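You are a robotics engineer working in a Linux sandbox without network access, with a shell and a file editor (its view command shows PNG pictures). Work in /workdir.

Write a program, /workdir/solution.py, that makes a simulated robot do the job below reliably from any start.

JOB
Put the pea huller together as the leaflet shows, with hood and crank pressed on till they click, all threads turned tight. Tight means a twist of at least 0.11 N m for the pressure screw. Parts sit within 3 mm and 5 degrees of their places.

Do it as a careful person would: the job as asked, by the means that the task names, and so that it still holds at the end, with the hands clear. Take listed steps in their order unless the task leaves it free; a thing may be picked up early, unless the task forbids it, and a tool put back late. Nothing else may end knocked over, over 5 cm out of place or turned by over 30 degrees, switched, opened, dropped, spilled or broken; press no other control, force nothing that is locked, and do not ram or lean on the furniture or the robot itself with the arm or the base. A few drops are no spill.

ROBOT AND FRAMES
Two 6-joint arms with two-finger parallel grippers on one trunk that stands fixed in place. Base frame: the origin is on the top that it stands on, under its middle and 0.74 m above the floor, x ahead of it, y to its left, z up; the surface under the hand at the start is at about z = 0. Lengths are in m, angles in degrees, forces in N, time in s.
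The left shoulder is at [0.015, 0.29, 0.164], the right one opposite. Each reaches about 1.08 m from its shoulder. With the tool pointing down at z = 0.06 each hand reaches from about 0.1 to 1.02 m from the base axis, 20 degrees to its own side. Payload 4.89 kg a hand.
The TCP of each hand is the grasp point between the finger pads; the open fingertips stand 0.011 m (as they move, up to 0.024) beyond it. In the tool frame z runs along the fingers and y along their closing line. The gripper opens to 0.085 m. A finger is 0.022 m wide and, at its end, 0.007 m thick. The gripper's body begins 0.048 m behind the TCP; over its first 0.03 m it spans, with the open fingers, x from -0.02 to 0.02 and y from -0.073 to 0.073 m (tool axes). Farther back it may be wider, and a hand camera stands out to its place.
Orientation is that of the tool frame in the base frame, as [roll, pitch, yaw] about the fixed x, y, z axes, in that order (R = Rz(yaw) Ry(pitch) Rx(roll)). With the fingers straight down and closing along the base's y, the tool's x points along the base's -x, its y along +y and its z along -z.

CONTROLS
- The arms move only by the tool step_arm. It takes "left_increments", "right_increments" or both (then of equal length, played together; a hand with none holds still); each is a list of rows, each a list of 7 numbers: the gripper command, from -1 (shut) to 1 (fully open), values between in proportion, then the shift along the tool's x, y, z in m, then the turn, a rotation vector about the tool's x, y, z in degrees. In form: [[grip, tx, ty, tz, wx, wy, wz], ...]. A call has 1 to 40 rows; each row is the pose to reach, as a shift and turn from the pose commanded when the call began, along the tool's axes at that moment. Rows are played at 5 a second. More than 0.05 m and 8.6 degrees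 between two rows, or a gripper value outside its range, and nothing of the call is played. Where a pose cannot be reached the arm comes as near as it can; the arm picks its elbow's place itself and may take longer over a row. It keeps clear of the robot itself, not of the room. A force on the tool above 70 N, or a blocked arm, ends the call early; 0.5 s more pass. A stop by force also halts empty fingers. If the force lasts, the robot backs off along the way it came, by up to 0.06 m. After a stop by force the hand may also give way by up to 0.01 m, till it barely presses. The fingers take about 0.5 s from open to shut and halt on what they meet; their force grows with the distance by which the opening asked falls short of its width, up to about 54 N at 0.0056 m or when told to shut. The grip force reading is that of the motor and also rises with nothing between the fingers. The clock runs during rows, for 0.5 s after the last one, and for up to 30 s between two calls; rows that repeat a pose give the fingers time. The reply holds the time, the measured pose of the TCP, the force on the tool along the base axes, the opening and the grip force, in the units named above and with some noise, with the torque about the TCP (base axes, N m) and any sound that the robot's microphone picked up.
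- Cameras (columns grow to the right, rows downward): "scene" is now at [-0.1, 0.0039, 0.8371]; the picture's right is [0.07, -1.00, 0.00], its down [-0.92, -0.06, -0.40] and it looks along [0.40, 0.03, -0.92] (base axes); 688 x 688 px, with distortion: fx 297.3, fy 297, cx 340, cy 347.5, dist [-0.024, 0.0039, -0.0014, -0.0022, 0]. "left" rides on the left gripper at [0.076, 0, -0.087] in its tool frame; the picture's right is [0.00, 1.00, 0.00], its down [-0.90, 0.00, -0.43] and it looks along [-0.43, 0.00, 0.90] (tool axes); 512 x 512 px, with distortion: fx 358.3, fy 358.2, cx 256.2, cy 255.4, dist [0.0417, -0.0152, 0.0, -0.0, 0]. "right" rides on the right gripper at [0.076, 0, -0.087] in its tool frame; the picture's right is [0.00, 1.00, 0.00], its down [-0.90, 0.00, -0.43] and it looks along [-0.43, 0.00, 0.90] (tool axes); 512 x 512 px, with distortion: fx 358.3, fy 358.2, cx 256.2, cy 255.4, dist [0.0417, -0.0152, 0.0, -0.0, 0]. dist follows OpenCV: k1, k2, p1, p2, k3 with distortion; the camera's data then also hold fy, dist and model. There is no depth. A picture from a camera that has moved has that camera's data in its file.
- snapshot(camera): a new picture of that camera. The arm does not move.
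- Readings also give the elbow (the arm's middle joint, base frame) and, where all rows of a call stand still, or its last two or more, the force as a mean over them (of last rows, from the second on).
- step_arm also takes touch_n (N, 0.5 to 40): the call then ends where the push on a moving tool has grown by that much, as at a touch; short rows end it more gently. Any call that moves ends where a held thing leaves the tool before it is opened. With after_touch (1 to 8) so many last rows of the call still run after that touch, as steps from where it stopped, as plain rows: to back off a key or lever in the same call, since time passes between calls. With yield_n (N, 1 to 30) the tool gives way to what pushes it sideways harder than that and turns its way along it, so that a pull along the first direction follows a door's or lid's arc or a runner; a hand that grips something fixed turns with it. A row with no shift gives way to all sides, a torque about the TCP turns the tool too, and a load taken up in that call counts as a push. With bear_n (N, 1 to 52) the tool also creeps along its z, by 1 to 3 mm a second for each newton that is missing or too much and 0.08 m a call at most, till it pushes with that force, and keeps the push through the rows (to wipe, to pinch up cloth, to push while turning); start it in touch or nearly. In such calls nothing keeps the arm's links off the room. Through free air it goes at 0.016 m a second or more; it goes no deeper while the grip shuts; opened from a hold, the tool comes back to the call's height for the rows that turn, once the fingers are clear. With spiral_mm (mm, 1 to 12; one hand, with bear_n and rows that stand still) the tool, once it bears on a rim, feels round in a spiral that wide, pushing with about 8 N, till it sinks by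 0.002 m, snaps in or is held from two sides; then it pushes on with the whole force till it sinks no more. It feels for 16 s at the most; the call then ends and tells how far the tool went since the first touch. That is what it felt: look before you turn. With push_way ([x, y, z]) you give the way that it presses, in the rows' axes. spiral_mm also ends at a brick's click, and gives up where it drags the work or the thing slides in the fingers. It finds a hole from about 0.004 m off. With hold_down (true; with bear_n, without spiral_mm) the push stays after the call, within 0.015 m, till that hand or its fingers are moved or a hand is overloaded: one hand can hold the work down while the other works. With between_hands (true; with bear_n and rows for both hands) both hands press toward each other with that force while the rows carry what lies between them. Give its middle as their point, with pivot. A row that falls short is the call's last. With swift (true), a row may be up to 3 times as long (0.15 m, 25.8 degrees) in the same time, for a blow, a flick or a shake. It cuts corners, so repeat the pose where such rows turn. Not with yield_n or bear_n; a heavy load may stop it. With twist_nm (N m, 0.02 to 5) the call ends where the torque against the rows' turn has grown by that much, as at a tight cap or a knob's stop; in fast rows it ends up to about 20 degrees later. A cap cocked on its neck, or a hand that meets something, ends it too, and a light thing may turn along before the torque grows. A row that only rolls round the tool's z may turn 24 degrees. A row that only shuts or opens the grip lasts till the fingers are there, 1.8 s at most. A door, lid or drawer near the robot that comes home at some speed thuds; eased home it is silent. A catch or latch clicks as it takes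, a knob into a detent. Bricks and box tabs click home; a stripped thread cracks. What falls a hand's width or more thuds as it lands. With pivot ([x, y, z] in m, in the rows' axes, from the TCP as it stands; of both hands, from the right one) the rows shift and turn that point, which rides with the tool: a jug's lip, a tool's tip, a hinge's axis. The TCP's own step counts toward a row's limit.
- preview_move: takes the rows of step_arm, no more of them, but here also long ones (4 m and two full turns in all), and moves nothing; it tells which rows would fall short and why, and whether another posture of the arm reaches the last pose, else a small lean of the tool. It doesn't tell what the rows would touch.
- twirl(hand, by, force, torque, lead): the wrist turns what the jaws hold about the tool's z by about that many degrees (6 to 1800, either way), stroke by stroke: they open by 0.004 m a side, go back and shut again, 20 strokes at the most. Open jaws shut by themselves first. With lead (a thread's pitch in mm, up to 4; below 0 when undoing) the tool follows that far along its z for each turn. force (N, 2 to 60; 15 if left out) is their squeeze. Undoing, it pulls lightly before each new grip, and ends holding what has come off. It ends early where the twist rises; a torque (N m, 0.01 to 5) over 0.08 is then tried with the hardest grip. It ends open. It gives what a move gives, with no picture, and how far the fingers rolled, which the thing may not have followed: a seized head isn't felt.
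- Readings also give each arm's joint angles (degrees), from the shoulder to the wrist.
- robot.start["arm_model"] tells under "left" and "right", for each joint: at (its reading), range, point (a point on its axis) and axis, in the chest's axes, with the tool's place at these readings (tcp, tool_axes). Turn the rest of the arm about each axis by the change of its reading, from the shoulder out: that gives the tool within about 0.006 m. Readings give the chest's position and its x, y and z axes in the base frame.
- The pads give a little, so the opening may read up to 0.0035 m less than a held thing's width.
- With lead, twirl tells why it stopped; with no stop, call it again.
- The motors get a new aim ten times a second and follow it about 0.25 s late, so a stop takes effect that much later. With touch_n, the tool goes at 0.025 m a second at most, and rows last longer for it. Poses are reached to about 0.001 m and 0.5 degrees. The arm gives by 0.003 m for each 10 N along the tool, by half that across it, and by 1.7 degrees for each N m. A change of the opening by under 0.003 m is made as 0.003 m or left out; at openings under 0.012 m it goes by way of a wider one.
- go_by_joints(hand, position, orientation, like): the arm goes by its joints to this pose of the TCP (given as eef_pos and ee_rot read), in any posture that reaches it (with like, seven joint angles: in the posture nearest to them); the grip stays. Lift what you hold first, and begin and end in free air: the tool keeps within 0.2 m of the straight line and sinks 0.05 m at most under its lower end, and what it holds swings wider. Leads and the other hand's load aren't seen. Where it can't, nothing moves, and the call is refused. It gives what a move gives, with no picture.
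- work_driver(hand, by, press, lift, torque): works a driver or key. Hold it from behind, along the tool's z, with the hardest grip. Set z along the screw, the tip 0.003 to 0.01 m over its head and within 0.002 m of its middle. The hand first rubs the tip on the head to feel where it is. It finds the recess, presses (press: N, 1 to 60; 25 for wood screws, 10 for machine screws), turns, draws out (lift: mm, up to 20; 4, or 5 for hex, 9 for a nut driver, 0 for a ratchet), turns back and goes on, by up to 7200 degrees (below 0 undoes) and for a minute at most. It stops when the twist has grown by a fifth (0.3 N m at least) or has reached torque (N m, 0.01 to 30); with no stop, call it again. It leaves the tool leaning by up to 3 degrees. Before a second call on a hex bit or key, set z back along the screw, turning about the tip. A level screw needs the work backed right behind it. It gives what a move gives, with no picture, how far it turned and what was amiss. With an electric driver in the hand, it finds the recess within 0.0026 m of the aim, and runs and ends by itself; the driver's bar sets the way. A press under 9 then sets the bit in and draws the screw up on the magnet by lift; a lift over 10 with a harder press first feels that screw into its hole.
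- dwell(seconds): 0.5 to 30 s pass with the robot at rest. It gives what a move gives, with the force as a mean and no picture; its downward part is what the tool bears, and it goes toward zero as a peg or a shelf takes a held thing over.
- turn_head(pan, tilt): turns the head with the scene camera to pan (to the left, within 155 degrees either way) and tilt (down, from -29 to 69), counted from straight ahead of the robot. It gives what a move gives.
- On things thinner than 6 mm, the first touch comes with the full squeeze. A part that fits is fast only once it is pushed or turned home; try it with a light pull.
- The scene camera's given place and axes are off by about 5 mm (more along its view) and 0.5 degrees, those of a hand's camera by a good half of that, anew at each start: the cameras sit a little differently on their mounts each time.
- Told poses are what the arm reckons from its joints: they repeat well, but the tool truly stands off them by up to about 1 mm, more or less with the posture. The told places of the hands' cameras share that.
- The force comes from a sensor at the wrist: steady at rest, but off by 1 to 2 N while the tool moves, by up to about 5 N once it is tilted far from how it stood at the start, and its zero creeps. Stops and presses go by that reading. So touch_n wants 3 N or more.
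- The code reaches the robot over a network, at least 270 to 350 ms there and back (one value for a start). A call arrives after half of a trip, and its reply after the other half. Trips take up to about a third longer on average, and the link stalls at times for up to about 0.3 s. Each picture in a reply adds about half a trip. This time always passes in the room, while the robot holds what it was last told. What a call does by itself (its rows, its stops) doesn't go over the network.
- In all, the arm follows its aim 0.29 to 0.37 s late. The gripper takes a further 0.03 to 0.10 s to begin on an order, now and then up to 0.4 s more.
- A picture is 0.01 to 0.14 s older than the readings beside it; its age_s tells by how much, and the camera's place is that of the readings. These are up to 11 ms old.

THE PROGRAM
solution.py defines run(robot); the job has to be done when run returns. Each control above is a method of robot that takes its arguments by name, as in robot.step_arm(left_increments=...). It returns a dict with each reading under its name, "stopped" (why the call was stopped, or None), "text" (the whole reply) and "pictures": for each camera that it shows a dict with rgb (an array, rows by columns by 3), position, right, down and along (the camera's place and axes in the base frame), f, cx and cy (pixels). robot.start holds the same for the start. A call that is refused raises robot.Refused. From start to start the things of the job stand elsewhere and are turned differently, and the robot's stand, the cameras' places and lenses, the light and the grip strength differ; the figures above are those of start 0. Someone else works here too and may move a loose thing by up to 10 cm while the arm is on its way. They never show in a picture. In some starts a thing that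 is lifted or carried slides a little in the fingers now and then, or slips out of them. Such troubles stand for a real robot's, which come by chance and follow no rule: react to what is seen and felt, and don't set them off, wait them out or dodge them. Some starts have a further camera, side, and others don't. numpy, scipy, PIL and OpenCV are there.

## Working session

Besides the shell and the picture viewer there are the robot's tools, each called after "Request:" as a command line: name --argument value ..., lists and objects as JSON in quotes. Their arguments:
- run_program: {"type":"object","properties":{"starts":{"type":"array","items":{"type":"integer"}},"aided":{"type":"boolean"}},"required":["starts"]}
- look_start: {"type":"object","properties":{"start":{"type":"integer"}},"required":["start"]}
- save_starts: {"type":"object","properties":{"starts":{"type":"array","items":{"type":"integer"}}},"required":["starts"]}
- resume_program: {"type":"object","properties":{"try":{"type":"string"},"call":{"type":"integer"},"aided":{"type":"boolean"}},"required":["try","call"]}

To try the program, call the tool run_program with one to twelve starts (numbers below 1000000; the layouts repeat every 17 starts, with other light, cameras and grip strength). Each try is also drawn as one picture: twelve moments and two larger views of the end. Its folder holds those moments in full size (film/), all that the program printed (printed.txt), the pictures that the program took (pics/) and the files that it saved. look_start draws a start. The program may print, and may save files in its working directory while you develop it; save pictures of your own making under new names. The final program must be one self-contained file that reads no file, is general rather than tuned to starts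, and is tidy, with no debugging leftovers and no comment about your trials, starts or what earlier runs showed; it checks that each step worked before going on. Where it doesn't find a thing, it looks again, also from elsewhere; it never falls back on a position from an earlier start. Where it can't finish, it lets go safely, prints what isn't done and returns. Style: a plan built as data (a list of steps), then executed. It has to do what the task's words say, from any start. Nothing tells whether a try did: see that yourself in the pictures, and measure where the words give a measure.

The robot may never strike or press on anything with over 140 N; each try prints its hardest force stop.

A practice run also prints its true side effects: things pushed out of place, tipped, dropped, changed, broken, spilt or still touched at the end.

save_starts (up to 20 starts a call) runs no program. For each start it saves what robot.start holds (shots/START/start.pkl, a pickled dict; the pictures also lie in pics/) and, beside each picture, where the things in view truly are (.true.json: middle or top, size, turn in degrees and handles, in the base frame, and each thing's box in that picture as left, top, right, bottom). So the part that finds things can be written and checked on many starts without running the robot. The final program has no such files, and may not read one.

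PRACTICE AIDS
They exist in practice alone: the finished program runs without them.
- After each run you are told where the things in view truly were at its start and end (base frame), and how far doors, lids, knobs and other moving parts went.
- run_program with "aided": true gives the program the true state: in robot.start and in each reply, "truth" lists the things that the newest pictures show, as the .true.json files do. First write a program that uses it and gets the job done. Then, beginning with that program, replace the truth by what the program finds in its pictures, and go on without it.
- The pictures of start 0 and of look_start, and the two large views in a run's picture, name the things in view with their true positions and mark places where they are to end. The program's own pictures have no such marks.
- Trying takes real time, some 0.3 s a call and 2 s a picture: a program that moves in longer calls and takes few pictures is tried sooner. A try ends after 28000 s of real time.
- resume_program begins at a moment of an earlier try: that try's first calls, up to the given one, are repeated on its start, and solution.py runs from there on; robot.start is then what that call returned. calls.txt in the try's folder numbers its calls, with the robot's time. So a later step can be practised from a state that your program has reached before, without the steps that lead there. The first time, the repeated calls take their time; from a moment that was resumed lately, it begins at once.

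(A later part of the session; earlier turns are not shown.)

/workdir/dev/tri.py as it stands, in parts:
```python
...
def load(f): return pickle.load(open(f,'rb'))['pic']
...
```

View /workdir/tmp/a.jpg

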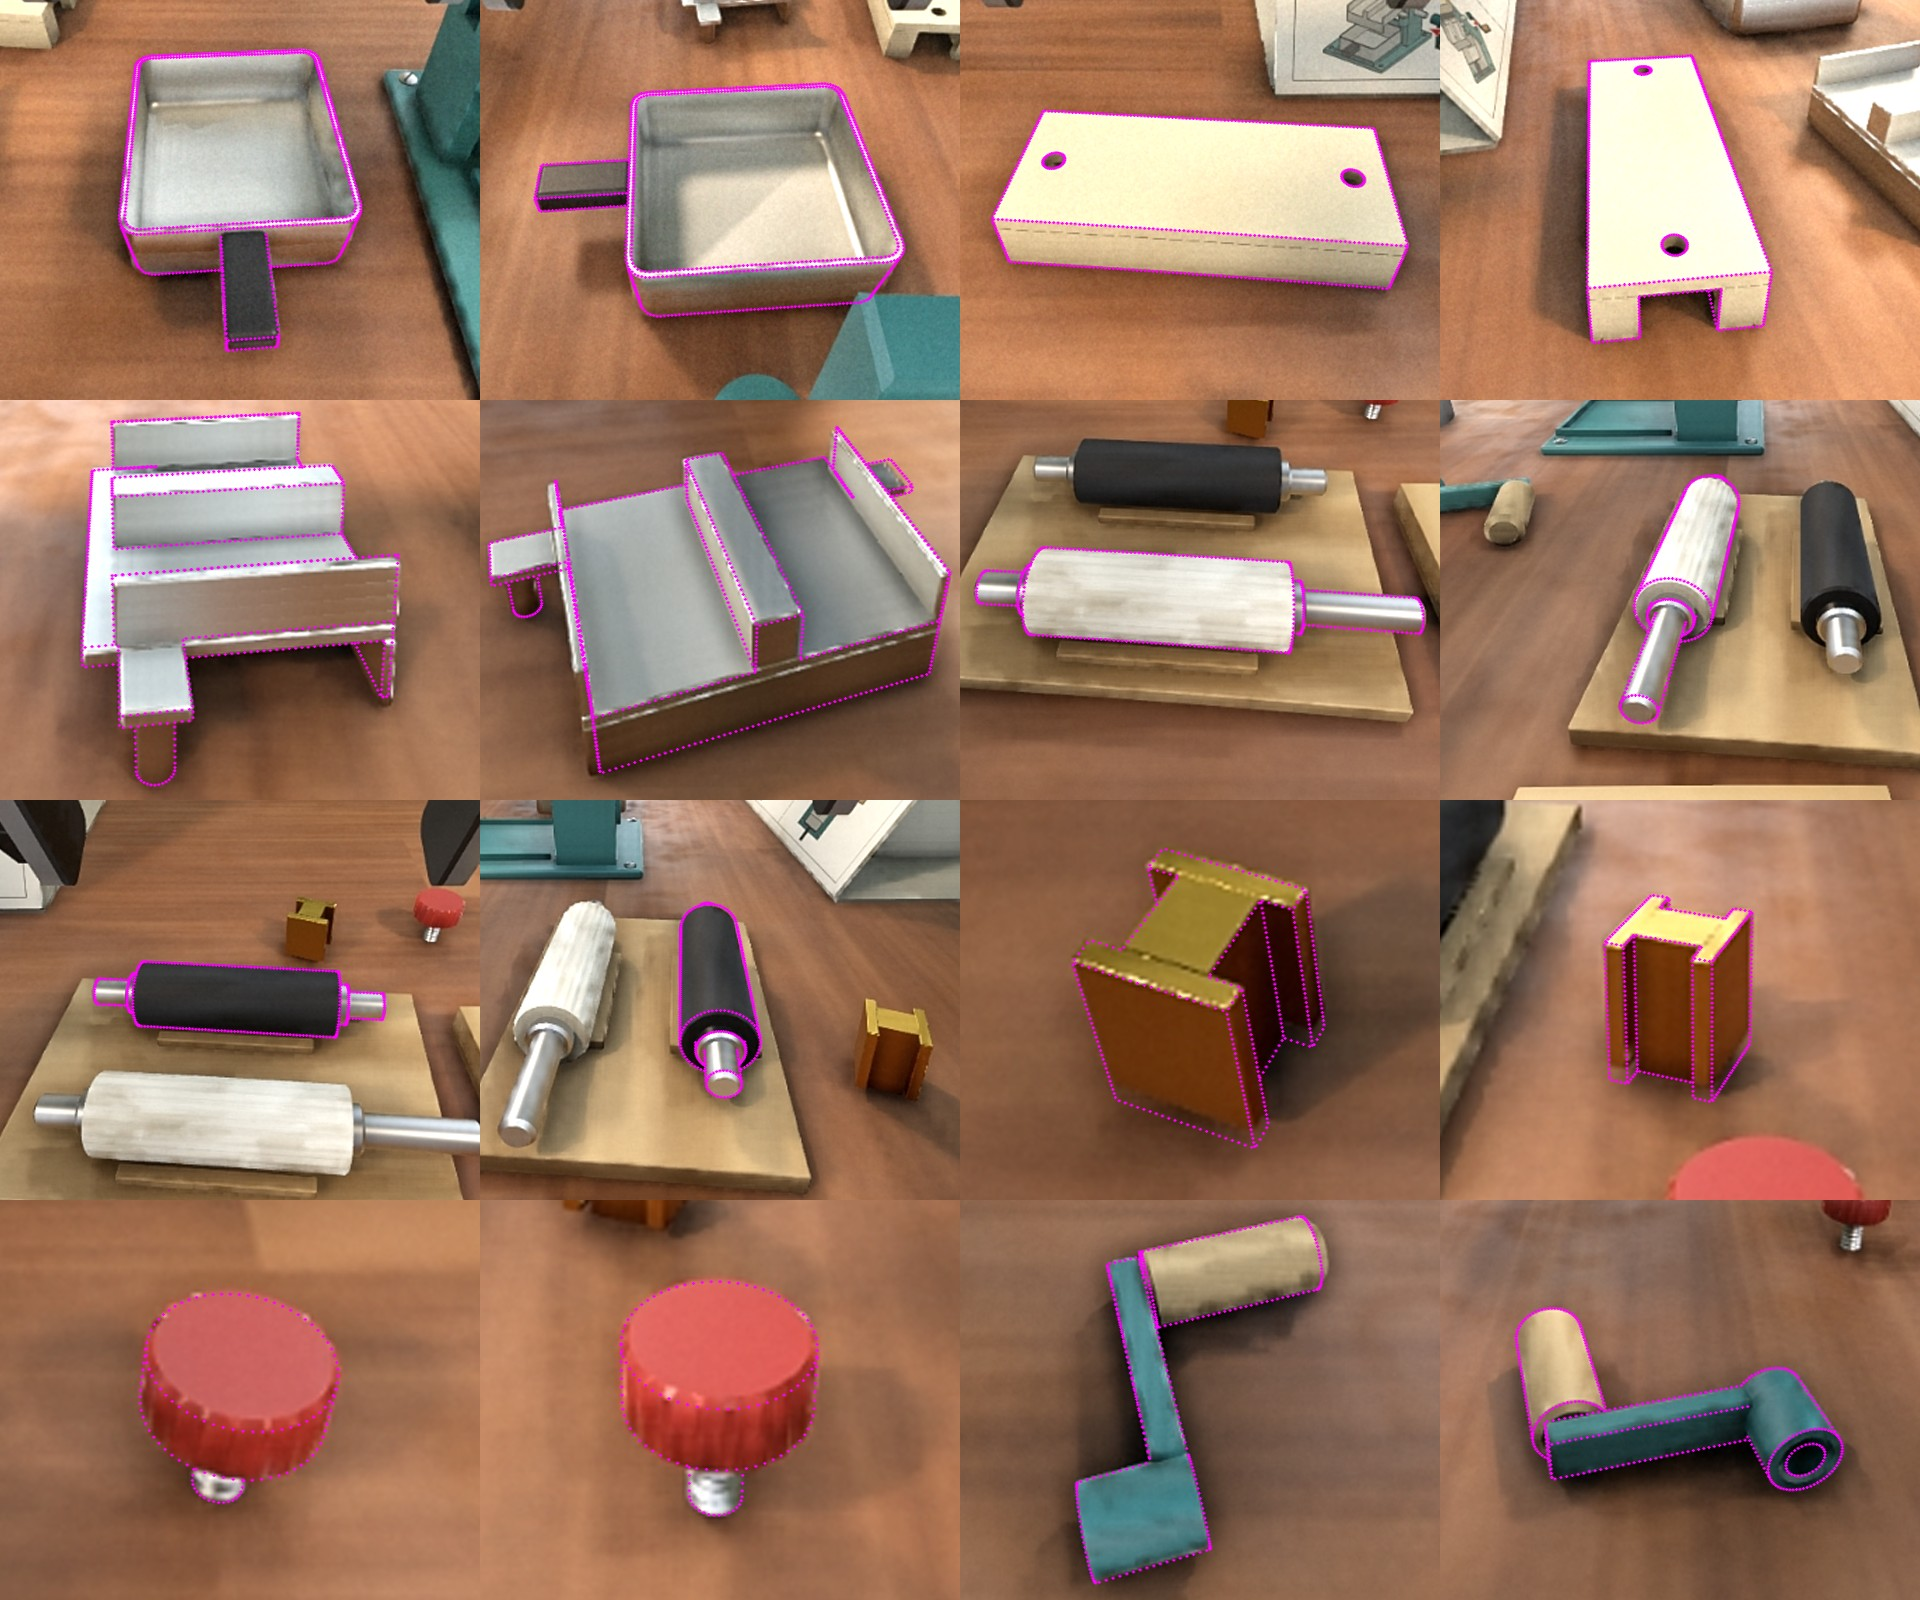

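```bash
cd /workdir && grep -o '"name": "roller rest"[^}]*' shots/0/pics/000_scene.true.json; grep -o '"name": "huller leaflet"[^}]*' shots/0/pics/000_scene.true.json; mkdir -p src && cat > src/s1_geometry.py <<'E'
"""Assembles the pea huller with two arms and their hand cameras.

Lengths are in mm and angles in degrees; only Arm and View speak the robot's metres.
"""
from collections import namedtuple
from functools import lru_cache

import cv2
import numpy as np
from scipy.spatial.transform import Rotation


# ---------------------------------------------------------------- poses

def pose(x=0.0, y=0.0, z=0.0, yaw=0.0, pitch=0.0, roll=0.0):
    T = np.eye(4)
    T[:3, :3] = Rotation.from_euler("xyz", [roll, pitch, yaw], degrees=True).as_matrix()
    T[:3, 3] = x, y, z
    return T


def twist(step):
    """The pose for a shift and a rotation vector."""
    T = np.eye(4)
    T[:3, :3] = Rotation.from_rotvec(step[3:], degrees=True).as_matrix()
    T[:3, 3] = step[:3]
    return T


def step_between(A, B):
    """The shift and rotation vector from A to B, in the axes of A."""
    D = inv(A) @ B
    return np.r_[D[:3, 3], Rotation.from_matrix(D[:3, :3]).as_rotvec(degrees=True)]


def apart(A, B):
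    step = step_between(A, B)
    return norm(step[:3]), norm(step[3:])


def apply(T, points):
    return np.asarray(points) @ T[:3, :3].T + T[:3, 3]


def unit(v):
    return v / np.maximum(norm(v, axis=-1, keepdims=True), 1e-12)


def wrap(angle):
    return (angle + 180) % 360 - 180


def bearing(v):
    return np.degrees(np.arctan2(v[1], v[0]))


def at_height(T, z):
    return pose(z=z - T[2, 3]) @ T


def tool(x, y, z, look=0.0, lean=0.0):
    """A tool pointing down, its camera facing the bearing `look`; `lean` tips the fingers that way."""
    return pose(x, y, z, look, -lean) @ DOWN


inv, norm = np.linalg.inv, np.linalg.norm
DOWN = np.diag([-1.0, 1.0, -1.0, 1.0])


# ---------------------------------------------------------------- bodies

class Solid:
    """A convex body of one material between two polygons with equally many corners."""

    def __init__(self, lower, upper, material):
        a, b = np.array(lower, float), np.array(upper, float)
        a2, b2 = np.roll(a, -1, 0), np.roll(b, -1, 0)
        self.material, self.corners = material, np.vstack([a, b])
        normals = unit(np.vstack([np.cross(b2 - a, b - a2), np.cross(a, a2).sum(0), np.cross(b, b2).sum(0)]))
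        anchors = np.vstack([a, a[0], b[0]])
        normals *= np.sign(np.sum(normals * (anchors - self.corners.mean(0)), 1))[:, None]
        self.normals, self.offsets = normals, np.sum(normals * anchors, 1)
        side, each = normals[:-2], np.ones((len(a), 1))
        self.edges = (np.vstack([a, b, a]), np.vstack([a2, b2, b]), np.vstack([side, side, side]),
                      np.vstack([each * normals[-2], each * normals[-1], np.roll(side, 1, 0)]))

    def distance(self, points):
        return (points @ self.normals.T - self.offsets).max(1)

    def hides(self, eye, points):
        rate = (points - eye) @ self.normals.T
        t = (self.offsets - self.normals @ eye) / np.where(np.abs(rate) < 1e-9, 1e-9, rate)
        return np.where(rate < 0, t, 0).max(1) < np.minimum(np.where(rate >= 0, t, 1).min(1), 1)


def rectangle(x0, x1, y0, y1, z):
    return [(x0, y0, z), (x1, y0, z), (x1, y1, z), (x0, y1, z)]


def rounded(x, y, radius, z):
    signs = (1, 1), (-1, 1), (-1, -1), (1, -1)
    return [(sx * (x - radius) + radius * np.cos(a), sy * (y - radius) + radius * np.sin(a), z)
            for quarter, (sx, sy) in enumerate(signs) for a in (quarter + np.linspace(0, 1, 4)) * np.pi / 2]


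def circle(centre, axis, radius, corners=24):
    a = np.arange(corners) * 2 * np.pi / corners
    return centre + np.roll(np.c_[0 * a, np.cos(a), np.sin(a)], axis, 1) * radius * 1.005


def box(x0, x1, y0, y1, z0, z1, material):
    return Solid(rectangle(x0, x1, y0, y1, z0), rectangle(x0, x1, y0, y1, z1), material)


def rod(centre, axis, radius, start, end, material, end_radius=None):
    way = np.eye(3)[axis]
    return Solid(circle(centre + start * way, axis, radius), circle(centre + end * way, axis, end_radius or radius),
                 material)


class Shape:
    """A union of solids, with points along its edges and along flat marks such as holes."""

    def __init__(self, solids, marks=(), spacing=1.5):
        self.solids = solids
        edges = [solid.edges for solid in solids]
        for loop, normal in marks:
            normals = np.tile(np.array(normal, float), (len(loop), 1))
            edges.append((np.array(loop, float), np.roll(loop, -1, 0), normals, normals))
        start, end, left, right = (np.vstack(column) for column in zip(*edges))
        length = norm(end - start, axis=1)
        count = np.ceil(length / spacing).astype(int).clip(1)
        edge = np.repeat(np.arange(len(start)), count)
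        share = (np.arange(len(edge)) - (np.cumsum(count) - count)[edge] + 0.5) / count[edge]
        points, left, right = start[edge] + (end - start)[edge] * share[:, None], left[edge], right[edge]
        flat = np.all(left == right, 1)
        sharp = flat | (np.sum(left * right, 1) < 0.8)
        ways = left - right, right - left, left + right
        a, b, c = (self.distance(points + 0.1 * unit(way))[:, None] < 0 for way in ways)
        keep = ~(sharp & ~flat & ((a != b) & ~c)[:, 0]) & ~(a & b & c)[:, 0]
        self.outward = unit(np.where(c & a, ways[1], np.where(c & b, ways[0], ways[2])))[keep]
        self.points, self.left, self.right, self.sharp = points[keep], left[keep], right[keep], sharp[keep]
        self.along = ((end - start) / count[:, None])[edge][keep]
        self.corners = np.vstack([solid.corners for solid in solids])
        self.centre = (self.corners.min(0) + self.corners.max(0)) / 2
        self.radius = norm(self.corners - self.centre, axis=1).max()

    def distance(self, points):
        return np.min([solid.distance(points) for solid in self.solids], axis=0)

    def hides(self, eye, points):
        return np.any([solid.hides(eye, points) for solid in self.solids], axis=0)

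    def outline(self, eye):
        """Indices of the edge points that show from `eye`."""
        a, b = (np.sum((eye - self.points) * normals, 1) > 0 for normals in (self.left, self.right))
        index = np.flatnonzero((a != b) | (self.sharp & a))
        return index[~self.hides(eye, self.points[index] + 0.2 * self.outward[index])]


def clearance(shape, T, bodies, enough=30.0):
    """The gap between a shape at T and the nearest of the (shape, pose) pairs."""
    gap = enough
    for other, U in bodies:
        M = inv(U) @ T
        if norm(apply(M, shape.centre) - other.centre) < shape.radius + other.radius + gap:
            gap = min(gap, other.distance(apply(M, shape.points[::2])).min(),
                      shape.distance(apply(inv(M), other.points[::3])).min())
    return gap
E
cat > src/s2_shapes.py <<'E'


# ---------------------------------------------------------------- the things

BOTH = 1, -1
UP = 0, 0, 1


def frame_shape():
    """Its origin lies on the table midway between the slots; x points away from the pan."""
    solids = [box(-127.4, 45, -74.8, 74.8, 0, 7.5, "teal"), box(-16, -12, -51, 51, 7.5, 54, "teal"),
              box(-123.2, -119.4, -51.5, 51.5, 7.5, 13.3, "teal")]
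    marks = []
    for s in BOTH:
        solids += [box(-23.8, 23.8, s * 51, s * 63, 7.5, 74.2, "teal"), rod((-34, s * 57, 0), 2, 10.5, 66, 85.8, "teal"),
                   box(-119.4, -30.2, s * 47.6, s * 51.5, 7.5, 13.3, "teal")]
        for t in BOTH:
            solids += [box(t * 6.5, t * 23.8, s * 51, s * 63, 74.2, 132, "teal"),
                       Solid(rectangle(t * 6.5, t * 23.8, s * 51, s * 63, 132),
                             rectangle(t * 8, t * 22.3, s * 52.5, s * 61.5, 135.8), "teal")]
        marks += [(circle((-34, s * 57, 85.8), 2, 4, 16), UP)]
        marks += [(circle((x, s * 64.2, 8), 2, 5, 16), UP) for x in (-114.8, 35.8)]
    return Shape(solids, marks)


def chute_shape():
    solids = [box(-56, 15, -44, 44, 18, 21, "steel"), box(-56, 8, -6, 6, 21, 36.5, "steel"),
              box(-56, -54, -44, 44, 0, 18, "steel")]
    for s in BOTH:
        solids += [box(-56, 8, s * 43, s * 45, 21, 37.7, "steel"), box(-7, 7, s * 44, s * 64.5, 18, 21, "steel"),
                   rod((0, s * 57, 0), 2, 3.8, 0, 18, "steel")]
    return Shape(solids)


def roller_shape(material, stub_end):
    return Shape([rod((0, 0, 0), 1, 5.9, stub_end, 65.3, "steel"), rod((0, 0, 0), 1, 9, -49, 49, "steel"),
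                  rod((0, 0, 0), 1, 15, -44.6, 44.6, material)])


SHAPES = {
    "frame": frame_shape(),
    "pan": Shape([Solid(rounded(48.2, 44.4, 7.7, 0), rounded(50, 46, 7.7, 36), "steel"),
                  box(-87.3, -49, -8.5, 8.5, 23.8, 32.7, "black")], [(rounded(48, 44, 5.7, 36), UP)]),
    "white roller": roller_shape("white", -89),
    "black roller": roller_shape("black", -65.3),
    "block": Shape([box(-6.1, 6.1, -6.6, 6.6, 0, 29.6, "brass")]
                   + [box(-10.8, 10.8, s * 6.6, s * 10.4, 3, 29.6, "brass") for s in BOTH], spacing=1),
    "chute": chute_shape(),
    "hood": Shape([box(-28, 28, -70, 70, 20.2, 26.2, "cream")]
                  + [box(s * 12.8, s * 28, -70, 70, 0, 20.2, "cream") for s in BOTH],
                  [(circle((0, s * 57, 26.2), 2, 4.1, 16), UP) for s in BOTH]),
    "screw": Shape([rod((0, 0, 0), 2, 3.7, 0, 16.5, "steel"), rod((0, 0, 0), 2, 12.9, 16.5, 26.8, "red")], spacing=1),
    "crank": Shape([rod((0, 0, 0), 1, 10, -24.2, 0, "teal"), box(0, 61.6, -24.2, -16, -5.9, 5.9, "teal"),
                    rod((55, 0, 0), 1, 10, -69.5, -25, "wood")], [(circle((0, 0, 0), 1, 5.5, 16), (0, 1, 0))]),
    "roller rest": Shape([box(-55, 55, -70, 70, 0, 8, "wood")]
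                         + [box(x - 2, x + 2, -30, 30, 8, 14, "wood") for x in (-46.5, -18.5, 18.5, 46.5)]),
    "screw holder": Shape([box(-50, 50, -20, 20, 0, 17, "wood")], [(circle((s * 27.5, 0, 17), 2, 4.5, 16), UP) for s in BOTH]),
    "leaflet": Shape([Solid(rectangle(0, 193, -210, 210, 0), rectangle(172, 176, -210, 210, 265), "white")], spacing=5),
}

SHOULDERS = {"left": np.array([60.0, 420.0]), "right": np.array([60.0, -420.0])}
ROBOT = Shape([rod((*xy, 0), 2, 75, 0, 230, "black") for xy in SHOULDERS.values()]
              + [box(-110, 60, -35, 35, 0, 40, "black"), rod((-35, 0, 0), 2, 45, 0, 500, "black")], spacing=8)


# ---------------------------------------------------------------- the hand

CAMERA = pose(76.4, 0, -86.6, yaw=90, roll=-25.5)
CAMERA_CASE = Shape([box(20, 100, -25, 25, -125, -76, "black"), rod((0, 0, 0), 2, 40, -190, -95, "black")], spacing=6)


def fingertip(opening):
    """How far the fingertips stand beyond the TCP."""
    return np.sqrt(57.15 ** 2 - (opening / 2 - 6) ** 2) - 32.9


@lru_cache(maxsize=None)
def fingers_shape(opening):
    """The two fingers and their links in the tool frame."""
    def plate(half, *corners):
        return [Solid(*([(x, s * y, z) for y, z in corners] for x in (-half, half)), "black") for s in BOTH]

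    def link(half, a, b, radius):
        way = unit(b - a) * radius
        across = way[::-1] * (1, -1)
        return plate(half, a - way + across, b + way + across, b + way - across, a - way - across)

    y, z = opening / 2, fingertip(opening)
    knuckle = np.array([y + 6.7, z - 44.5])
    swing = np.arcsin((y - 6) / 57.15) + np.radians(57.2)
    elbow = np.array([30.6, -83.9]) + 31.7 * np.array([np.sin(swing), np.cos(swing)])
    return Shape(plate(11, (y, z), (y + 7.2, z), (y + 7.2, z - 37.5), (y, z - 37.5))
                 + plate(8, (y + 7, z - 5), (y + 13, z - 18), (y + 16, z - 38), (y + 31, z - 52), (y + 1, z - 50))
                 + link(18, np.array([12.7, -77.4]), knuckle, 6) + link(14, elbow, knuckle + (17.9, -6.5), 6)
                 + link(14, np.array([30.6, -83.9]), elbow, 8) + [box(-19, 19, -22, 22, -100, -64, "black")], spacing=3)
E
cat > src/s3_vision.py <<'E'


# ---------------------------------------------------------------- pictures

class View:
    """A picture of a hand camera, with the place of that camera and a mask of the fingers."""

    def __init__(self, picture, arm):
        self.arm, self.rgb = arm, picture["rgb"]
        self.told = np.eye(4)
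        self.told[:3, :3] = Rotation.from_matrix(np.array([picture[k] for k in ("right", "down", "along")]).T).as_matrix()
        self.told[:3, 3] = np.array(picture["position"]) * 1000
        self.focal = np.array([picture["f"], picture.get("fy", picture["f"])])
        self.middle = np.array([picture["cx"], picture["cy"]])
        self.distortion = np.array(picture.get("dist", np.zeros(5)), float)
        self.fingers = fingers_shape(round(arm.opening))
        self.hand = self.told @ inv(arm.told_mount)

    @property
    def T(self):
        return self.told @ self.arm.mount_error

    @property
    def tone(self):
        """Log brightness, red against green and green against blue."""
        logs = np.log(cv2.GaussianBlur(self.rgb.astype(np.float32), (0, 0), 0.7) + 12)
        return cv2.transform(logs, np.float32([[0.33, 0.34, 0.33], [1, -1, 0], [0, 0.8, -0.8]]))

    def project(self, points):
        C = apply(inv(self.T), points)
        x, y = np.moveaxis((C[..., :2] / np.maximum(C[..., 2:], 1)).clip(-2, 2), -1, 0)
        k1, k2, p1, p2, k3 = self.distortion
        r = np.minimum(x * x + y * y, 3)
        gain = 1 + r * (k1 + r * (k2 + r * k3))
        return np.stack([x * gain + 2 * p1 * x * y + p2 * (r + 2 * x * x),
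                         y * gain + 2 * p2 * x * y + p1 * (r + 2 * y * y)], -1) * self.focal + self.middle

    def shows(self, points, others=()):
        """Which points are in the picture and hidden neither by the fingers nor by the (shape, pose) pairs."""
        uv = self.project(points)
        seen = np.all((uv > 4) & (uv < np.array(self.rgb.shape[1::-1]) - 5), 1) & (apply(inv(self.T), points)[:, 2] > 20)
        for shape, T in [(self.fingers, self.hand), *others]:
            seen[seen] = ~shape.hides(apply(inv(T), self.T[:3, 3]), apply(inv(T), points[seen]))
        return seen


Edges = namedtuple("Edges", "points gradient offset contrast length")


def find_edges(shape, T, view, tone, reach, others):
    """For each edge point that shows: how far off, in pixels, the nearest edge of the picture lies."""
    index = shape.outline(apply(inv(T), view.T[:3, 3]))
    index = index[view.shows(apply(T, shape.points[index] + 0.7 * shape.outward[index]), others)]
    if len(index) == 0:
        return Edges(np.zeros((0, 3)), np.zeros((0, 3)), *np.zeros((3, 0)))
    points = apply(T, shape.points[index])
    uv = view.project(points)
    along = view.project(apply(T, shape.points[index] + shape.along[index])) - uv
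    length, along = norm(along, axis=1), unit(along)
    across = along[:, ::-1] * (1, -1)
    steps = np.arange(-reach - 1.5, reach + 1.75, 0.5)
    grid = uv[:, None] + steps[:, None] * across[:, None]
    profile = sum(cv2.remap(tone, np.float32(grid + k * along[:, None]), None, cv2.INTER_LINEAR,
                            borderMode=cv2.BORDER_REPLICATE) for k in (-1.5, 0, 1.5)) / 3
    slope = norm(profile[:, 2:] - profile[:, :-2], axis=2)
    before, middle, after, steps = slope[:, :-2], slope[:, 1:-1], slope[:, 2:], steps[2:-2]
    peaks = middle * ((middle >= before) & (middle > after))
    best = np.arange(len(uv)), np.argmax(np.sqrt(peaks) * np.exp(-0.5 * (steps / reach) ** 2), 1)
    fraction = (before - after)[best] / np.minimum((before - 2 * middle + after)[best], -1e-6)
    gradient = np.stack([np.sum((view.project(points + 0.01 * way) - uv) * across, 1) / 0.01 for way in np.eye(3)], 1)
    return Edges(points, gradient, steps[best[1]] + 0.25 * fraction.clip(-1, 1), peaks[best], np.minimum(length, 3) / 3)


def levers(axes, edges):
    """How the edge points move across their edges for each component of a twist in `axes`."""
    gradient = edges.gradient @ axes[:3, :3]
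    return np.c_[gradient, np.radians(np.cross(apply(inv(axes), edges.points), gradient))]


def solve(J, edges, reach, slack, so_far):
    """A robust least-squares step; `slack` is how far each unknown is expected to stray in all."""
    offset = np.concatenate([e.offset for e in edges])
    trust = np.concatenate([np.minimum(e.contrast / 0.08, 1) ** 2 * e.length for e in edges])
    stiffness, step = np.maximum(slack, 1e-4) ** -2.0, np.zeros(len(slack))
    for _ in range(8):
        weight = trust / (1 + ((offset - J @ step) / (0.3 * reach)) ** 2)
        step = np.linalg.solve(J.T @ (J * weight[:, None]) + np.diag(stiffness), J.T @ (weight * offset) - stiffness * so_far)
    return step


def agreement(edges):
    """The share of the outline that lies on an edge of the picture."""
    hits = sum(np.sum(e.length * (np.abs(e.offset) < 1.2) * np.minimum(e.contrast / 0.04, 1)) for e in edges)
    return hits / max(sum(np.sum(e.length) for e in edges), 10)


ON_TABLE = 20, 20, 0.2, 0, 0, 20


def fit(shape, T, views, slack=ON_TABLE, axes=None, others=(), reaches=(6, 4, 3, 2, 2)):
    """Moves a shape, by a twist in `axes`, onto the edges in the views. Returns its pose and the agreement."""
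    axes = pose(*apply(T, shape.centre)) if axes is None else axes
    local, total, tones = inv(axes) @ T, np.zeros(6), [view.tone for view in views]
    for reach in reaches:
        edges = [find_edges(shape, axes @ local, view, tone, reach, others) for view, tone in zip(views, tones)]
        step = solve(np.vstack([levers(axes, e) for e in edges]), edges, reach, np.array(slack, float), total)
        axes, total = axes @ twist(step), total + step
    return axes @ local, agreement(edges)


def calibrate(arm, T, views, others):
    """Finds the frame's pose and the error of the camera's mount together."""
    slack, total = np.array([20, 20, 0, 0, 0, 20, 3, 3, 4, 0.5, 0.5, 0.5]), np.zeros(12)
    tones = [view.tone for view in views]
    for reach in 8, 6, 4, 3, 2, 2, 1.5:
        edges = [find_edges(SHAPES["frame"], T, view, tone, reach, others) for view, tone in zip(views, tones)]
        J = np.vstack([np.c_[levers(T, e), -levers(view.T, e)] for view, e in zip(views, edges)])
        step = solve(J, edges, reach, slack, total)
        T, arm.mount_error, total = T @ twist(step[:6]), arm.mount_error @ twist(step[6:]), total + step
    return T, agreement(edges)
E
cat > dev/kit.py <<'E'
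import sys, os, glob, pickle
W='/workdir/'
exec(''.join(open(W+f'src/{n}.py').read() for n in ('s1_geometry','s2_shapes','s3_vision')+(('s4_finding',) if os.path.exists(W+'src/s4_finding.py') else ())))
np.set_printoptions(precision=2, suppress=True, linewidth=200)
class FakeArm:
    def __init__(s, opening=85): s.opening=opening; s.mount_error=np.eye(4); s.told_mount=CAMERA
def draw(v, items, scale=1.5, crop=None, gain=1.3, flip=False, text=None, others=(), centre=None):
    img=cv2.resize(np.clip(v.rgb[:,:,::-1]*gain,0,255).astype(np.uint8),None,fx=scale,fy=scale,interpolation=cv2.INTER_CUBIC)
    allp=[]
    for k,it in enumerate(items):
        sh,T=it[:2]; col=it[2] if len(it)>2 else (255,0,255)
        idx=sh.outline(apply(inv(T),v.T[:3,3])); P=apply(T,sh.points[idx]); allp.append(v.project(P))
        if sh is not v.fingers: P=P[v.shows(apply(T,sh.points[idx]+0.7*sh.outward[idx]),others)]
        for p in (v.project(P)+0.5)*scale-0.5: cv2.circle(img,(int(round(p[0]*8)),int(round(p[1]*8))),6,col,-1,cv2.LINE_AA,3)
    if crop:
        uv=allp[0] if centre is None else np.array([centre]); c=((uv.min(0)+uv.max(0))/2).clip(0,511)*scale
        img=cv2.getRectSubPix(img,crop,(float(int(c[0]))+0.5,float(int(c[1]))+0.5))
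    if flip: img=np.ascontiguousarray(img[::-1,::-1])
    if text: cv2.putText(img,text,(4,14),0,0.45,(0,255,255),1,cv2.LINE_AA)
    return img
def sheet(ims,out=W+'tmp/a.jpg',cols=3):
    ims=list(ims)
    while len(ims)%cols: ims.append(ims[0]*0)
    cv2.imwrite(out,np.vstack([np.hstack(ims[r:r+cols]) for r in range(0,len(ims),cols)]),[1,90])
E
cat > dev/t2.py <<'E'
from kit import *
import time
def old(f,arm):
    d=pickle.load(open(f,'rb')); return View(d['pic'],arm)
for side in 'lr':
    a=FakeArm(); V=[old(W+f'runs/004_start0/{side}f{k:02d}.pkl',a) for k in range(12)]
    for sel in (range(12),(3,5,9,8),(3,5,9),(4,6,9,0),(1,2,7,10),(3,6,9,10)):
        a.mount_error=np.eye(4); t=time.time()
        T,ag=calibrate(a,pose(292,2,0,1),[V[k] for k in sel],[])
        print(side,sel,step_between(np.eye(4),T),step_between(np.eye(4),a.mount_error),round(ag,2),round(time.time()-t,1))
ims=[]
for k,w in ((6,85),(0,64),(1,42),(3,21),(5,0)):
    a.opening=w; v=old(W+f'runs/004_start0/grip{k}.pkl',a); ims.append(draw(v,[(v.fingers,v.hand)],1.2,gain=2.2))
a.opening=85; v=old(W+'runs/003_start0/roll00.pkl',a)
ims.append(draw(v,[(SHAPES['roller rest'],pose(332,-240,0,-4)),(SHAPES['screw holder'],pose(315,-365,0))],1.2))
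sheet(ims)
E
cd dev && python3 t2.py
```

```text
"name": "roller rest", "centre": [0.332, -0.24, 0.007], "size": [0.17, 0.116, 0.013], "yaw": -94.0, "tilt": 0, "foot_top_z": [0.0, 0.013], "box": [399, 312, 455, 353]
"name": "huller leaflet", "centre": [0.56, 0.096, 0.133], "size": [0.42, 0.193, 0.265], "yaw": -89.0, "tilt": 0, "foot_top_z": [0.0, 0.265], "box": [248, 187, 401, 293]
l range(0, 12) [290.55  -0.11   0.    -0.     0.    -0.01] [ 1.21 -1.07 -0.4  -0.17  0.13 -0.16] 0.89 1.7
l (3, 5, 9, 8) [290.56  -0.03  -0.    -0.    -0.     0.04] [ 1.11 -1.09 -0.42 -0.19  0.17 -0.21] 0.88 0.5
l (3, 5, 9) [290.55  -0.17  -0.    -0.    -0.    -0.2 ] [ 1.42 -1.21 -0.53 -0.22  0.04  0.  ] 0.85 0.4
l (4, 6, 9, 0) [290.47  -0.15   0.    -0.    -0.    -0.03] [ 1.27 -0.99 -0.42 -0.15  0.1  -0.13] 0.88 0.5
l (1, 2, 7, 10) [290.75  -0.3    0.    -0.     0.    -0.05] [ 0.97 -1.29 -0.4  -0.22  0.15 -0.14] 0.91 0.6
l (3, 6, 9, 10) [290.49  -0.21   0.    -0.     0.    -0.08] [ 1.19 -1.39 -0.56 -0.23  0.12 -0.12] 0.87 0.5
r range(0, 12) [291.26  -0.39  -0.    -0.    -0.    -0.02] [ 0.01 -0.06 -4.61 -0.03  0.08 -0.  ] 0.88 1.8
r (3, 5, 9, 8) [291.26  -0.12   0.    -0.    -0.     0.38] [-0.24 -0.06 -4.68 -0.03  0.23 -0.38] 0.88 0.5
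r (3, 5, 9) [291.26  -0.26   0.    -0.    -0.     0.14] [ 0.07 -0.03 -4.76 -0.03  0.1  -0.17] 0.86 0.4
r (4, 6, 9, 0) [291.15  -0.07  -0.    -0.    -0.     0.24] [-0.04  0.18 -4.41  0.03  0.2  -0.21] 0.87 0.5
r (1, 2, 7, 10) [291.59  -0.86   0.    -0.     0.    -0.06] [ 0.31 -0.09 -4.47 -0.07  0.   -0.02] 0.91 0.6
r (3, 6, 9, 10) [291.18  -0.18  -0.    -0.    -0.    -0.01] [ 0.24 -0.66 -5.04 -0.19  0.06 -0.03] 0.87 0.5
```

View /workdir/tmp/a.jpg

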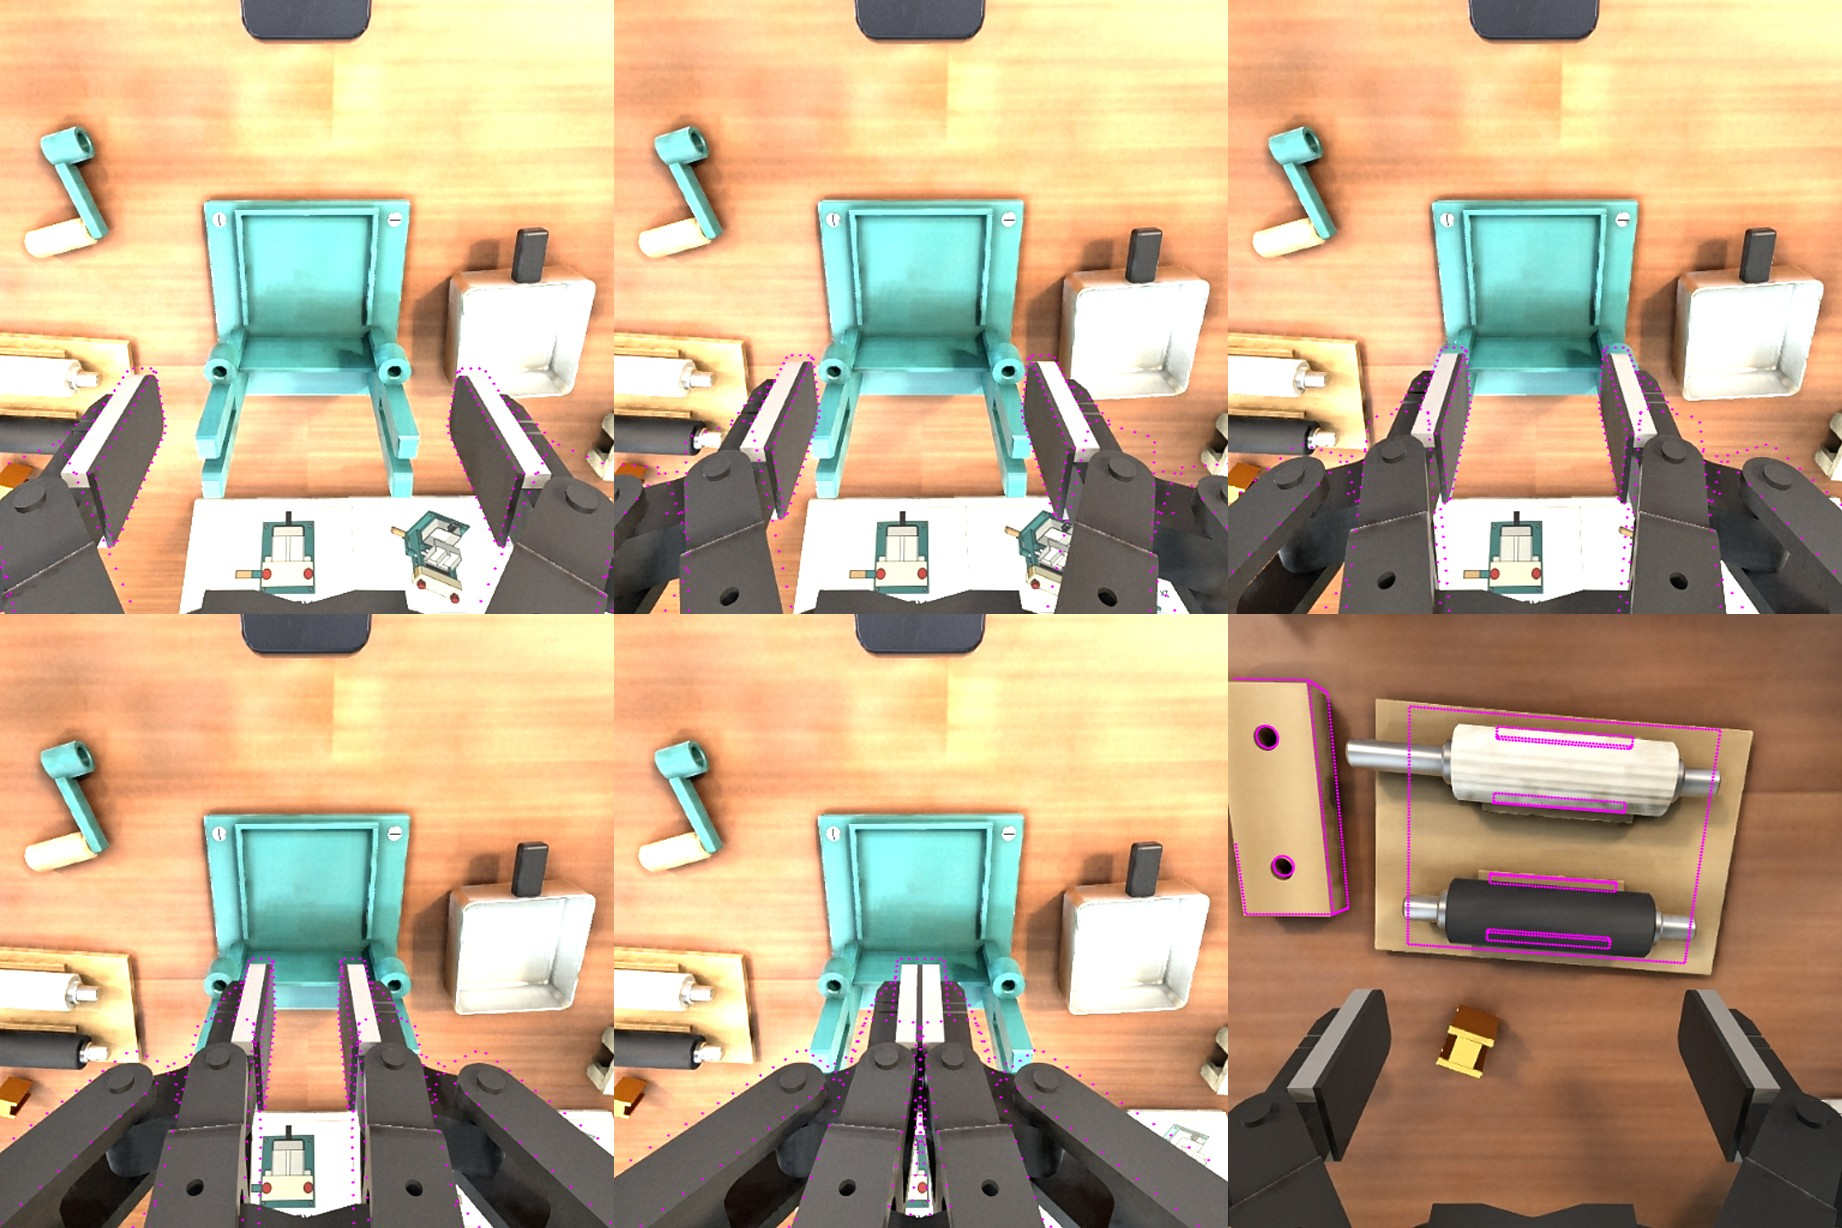

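```bash
cd /workdir && cat > dev/t3.py <<'E'
from kit import *
for k in (0,1,5,12,18,20,29,33):
    s=pickle.load(open(W+f'shots/{k}/start.pkl','rb'))
    for h in ('left','right'):
        v=View(s['pictures'][h],FakeArm()); T=pose(*np.array(s[h+'_eef_pos'])*1000,*s[h+'_ee_rot'][::-1])
        print(k,h,step_between(T,v.hand),v.focal,v.middle,v.distortion, s['pictures'][h]['right'], s['pictures'][h]['position'])
E
cd dev && python3 t3.py
```

```text
0 left [-0.58  0.55 -0.36  0.1  -0.12  0.07] [358.3 358.2] [256.2 255.4] [ 0.04 -0.02  0.   -0.    0.  ] [ 0.  1. -0.] [0.55 0.08 0.39]
0 right [-0.22  0.09  0.09  0.04 -0.08  0.08] [358.3 358.2] [256.2 255.4] [ 0.04 -0.02  0.   -0.    0.  ] [ 0.  1. -0.] [ 0.41 -0.28  0.48]
1 left [ 0.35 -0.81  0.05  0.01 -0.04 -0.  ] [358.3 358.2] [256.2 255.4] [ 0.04 -0.02  0.   -0.    0.  ] [ 0.  1. -0.] [ 0.31 -0.01  0.45]
1 right [-0.35 -0.08  0.27 -0.04 -0.   -0.01] [358.3 358.2] [256.2 255.4] [ 0.04 -0.02  0.   -0.    0.  ] [-0.  1. -0.] [ 0.34 -0.61  0.43]
5 left [ 0.44 -0.67 -0.45  0.1  -0.04  0.09] [358.3 358.2] [256.2 255.4] [ 0.04 -0.02  0.   -0.    0.  ] [ 0.  1. -0.] [0.48 0.04 0.41]
5 right [-0.24 -0.33  0.27  0.12 -0.02  0.08] [358.3 358.2] [256.2 255.4] [ 0.04 -0.02  0.   -0.    0.  ] [ 0.  1. -0.] [ 0.37 -0.34  0.44]
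12 left [ 0.61 -0.73 -0.49  0.11  0.01 -0.  ] [358.3 358.2] [256.2 255.4] [ 0.04 -0.02  0.   -0.    0.  ] [-0.  1. -0.] [0.48 0.07 0.47]
12 right [-0.07 -0.15  0.33  0.12  0.02 -0.02] [358.3 358.2] [256.2 255.4] [ 0.04 -0.02  0.   -0.    0.  ] [-0.  1. -0.] [ 0.28 -0.75  0.42]
18 left [-0.83  0.46 -0.12 -0.06 -0.09  0.04] [358.3 358.2] [256.2 255.4] [ 0.04 -0.02  0.   -0.    0.  ] [-0.  1.  0.] [ 0.31 -0.02  0.46]
18 right [-0.15  0.32  0.18 -0.03 -0.07  0.  ] [358.3 358.2] [256.2 255.4] [ 0.04 -0.02  0.   -0.    0.  ] [-0.  1. -0.] [ 0.39 -0.63  0.45]
20 left [-0.53  1.05 -0.43  0.1  -0.02  0.09] [358.3 358.2] [256.2 255.4] [ 0.04 -0.02  0.   -0.    0.  ] [-0.  1. -0.] [0.47 0.12 0.39]
20 right [ 0.03 -0.22  0.33  0.03  0.02  0.08] [358.3 358.2] [256.2 255.4] [ 0.04 -0.02  0.   -0.    0.  ] [-0.  1. -0.] [ 0.46 -0.34  0.4 ]
29 left [-0.63 -0.16 -0.42  0.09  0.01  0.09] [358.3 358.2] [256.2 255.4] [ 0.04 -0.02  0.   -0.    0.  ] [ 0.  1. -0.] [0.48 0.04 0.45]
29 right [-0.22 -0.11  0.38  0.1  -0.01  0.09] [358.3 358.2] [256.2 255.4] [ 0.04 -0.02  0.   -0.    0.  ] [ 0.  1. -0.] [ 0.37 -0.4   0.46]
33 left [-0.84  0.62  0.07 -0.03  0.08  0.02] [358.3 358.2] [256.2 255.4] [ 0.04 -0.02  0.   -0.    0.  ] [0. 1. 0.] [0.49 0.01 0.45]
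33 right [ 0.56  0.19  0.55 -0.02  0.04  0.03] [358.3 358.2] [256.2 255.4] [ 0.04 -0.02  0.   -0.    0.  ] [0. 1. 0.] [ 0.45 -0.46  0.45]
```

```bash
cd /workdir && cat > dev/t3.py <<'E'
from kit import *
for f in sorted(glob.glob(W+'runs/004_start0/[lr]f0*.pkl'))+sorted(glob.glob(W+'runs/010_start0/[abfp]*.pkl')):
    d=pickle.load(open(f,'rb')); s=d['read']; h='right' if '/rf' in f else 'left'
    v=View(d['pic'],FakeArm()); T=pose(*np.array(s[h+'_eef_pos'])*1000,*s[h+'_ee_rot'][::-1])
    print(f[-12:],h,step_between(T,v.hand), T[:3,3])
print({k:v for k,v in d['pic'].items() if k!='rgb'})
s=pickle.load(open(W+f'shots/0/start.pkl','rb')); print({k:repr(v) for k,v in s['pictures']['left'].items() if k!='rgb'})
print(open(W+'shots/0/pics/000_left.json').read())
E
cd dev && python3 t3.py
```

```text
Traceback (most recent call last):
  File "/workdir/dev/t3.py", line 4, in <module>
    v=View(d['pic'],FakeArm()); T=pose(*np.array(s[h+'_eef_pos'])*1000,*s[h+'_ee_rot'][::-1])
                                                 ~^^^^^^^^^^^^^^
KeyError: 'left_eef_pos'
```

```bash
cd /workdir && sed -i "s#sorted(glob.glob(W+'runs/004_start0/\[lr\]f0\*.pkl'))+##; s#runs/010_start0/\[abfp\]\*.pkl#runs/00[7-9]_start0/*_[pah]*.pkl#; s#h='right' if '/rf' in f else 'left'#h=min(('left','right'),key=lambda h:norm(np.array(s[h+'_eef_pos'])-d['pic']['position']))#" dev/t3.py && cd dev && python3 t3.py
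```

```text
k2_above.pkl left [-0.84  0.11 -0.05  0.07 -0.16  0.01] [291.   57.  180.1]
ck2_held.pkl left [ 0.66  0.02 -0.22 -0.05  0.06  0.1 ] [ 213.3 -362.7  199.9]
ock2_pre.pkl left [ 0.56 -0.21 -0.21 -0.09  0.06  0.12] [ 212.9 -362.8   79.3]
te_above.pkl right [-0.08 -0.19  0.07 -0.1   0.08  0.11] [233.   -1.  139.8]
ute_held.pkl right [-0.07 -0.09  0.15  0.07 -0.09  0.11] [267.2 350.3 199.9]
hute_pre.pkl right [-0.3  -0.06  0.23  0.05 -0.08  0.1 ] [267.7 349.6  87.2]
od_above.pkl left [ 0.18  0.29 -0.13 -0.15 -0.05  0.04] [291.    0.1 179.8]
ood_held.pkl left [ 0.62  0.42 -0.33 -0.09 -0.04  0.06] [391.3 343.7 219.9]
hood_pre.pkl left [ 0.39  0.29 -0.27 -0.14 -0.08  0.03] [392.8 342.3  67.9]
od_press.pkl left [ 0.37  0.52 -0.26 -0.11 -0.09  0.06] [290.4   0.  157.9]
od_press.pkl left [ 0.51  0.42 -0.02 -0.13 -0.06  0.09] [290.   -1.9 126.8]
w1_above.pkl right [-0.47 -0.05 -0.04  0.07 -0.08  0.03] [291.1 -57.  197.9]
ew1_held.pkl right [-0.43 -0.08  0.38  0.09 -0.09  0.03] [ 440.5 -356.3  240.4]
rew1_pre.pkl right [ 0.14 -0.24 -0.15  0.1  -0.11  0.07] [ 441.  -355.7   77.7]
ank_held.pkl left [-0.23 -0.69 -0.17  0.05  0.15  0.03] [ 190.3 -182.9  259.8]
rank_pre.pkl left [-0.47 -1.06 -0.2   0.07  0.16  0.11] [ 189.6 -182.4   66.4]
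w2_above.pkl left [ 0.39  0.41 -0.09 -0.09 -0.04  0.1 ] [289.9  56.7 198. ]
ew2_held.pkl left [ 0.28  0.14 -0.03 -0.1  -0.05  0.04] [  80.9 -276.5  260. ]
rew2_pre.pkl left [ 0.52  0.21 -0.1  -0.07 -0.05  0.06] [  81.8 -276.8   78.4]
{'position': array([ 0.08, -0.2 ,  0.17]), 'right': array([ 1.  ,  0.01, -0.  ]), 'down': array([ 0.01, -0.9 ,  0.43]), 'along': array([-0.  , -0.43, -0.9 ]), 'f': 358.3, 'cx': 256.2, 'cy': 255.4, 'fy': 358.2, 'dist': array([ 0.04, -0.02,  0.  , -0.  ,  0.  ]), 'model': 'radial', 'age_s': 0.036}
{'position': 'array([0.55, 0.08, 0.39])', 'right': 'array([ 0.,  1., -0.])', 'down': 'array([ 0.9 , -0.  ,  0.43])', 'along': 'array([ 0.43, -0.  , -0.9 ])', 'f': '358.3', 'cx': '256.2', 'cy': '255.4', 'fy': '358.2', 'dist': 'array([ 0.04, -0.02,  0.  , -0.  ,  0.  ])', 'model': "'radial'", 'age_s': '0.051'}
{"position": [0.5456, 0.0833, 0.3882], "right": [0.0013, 1.0, -0.0017], "down": [0.9017, -0.0004, 0.4324], "along": [0.4324, -0.0021, -0.9017], "f": 358.3, "cx": 256.2, "cy": 255.4, "fy": 358.2, "dist": [0.0417, -0.0152, 0.0, -0.0, 0], "model": "radial", "age_s": 0.051}
```

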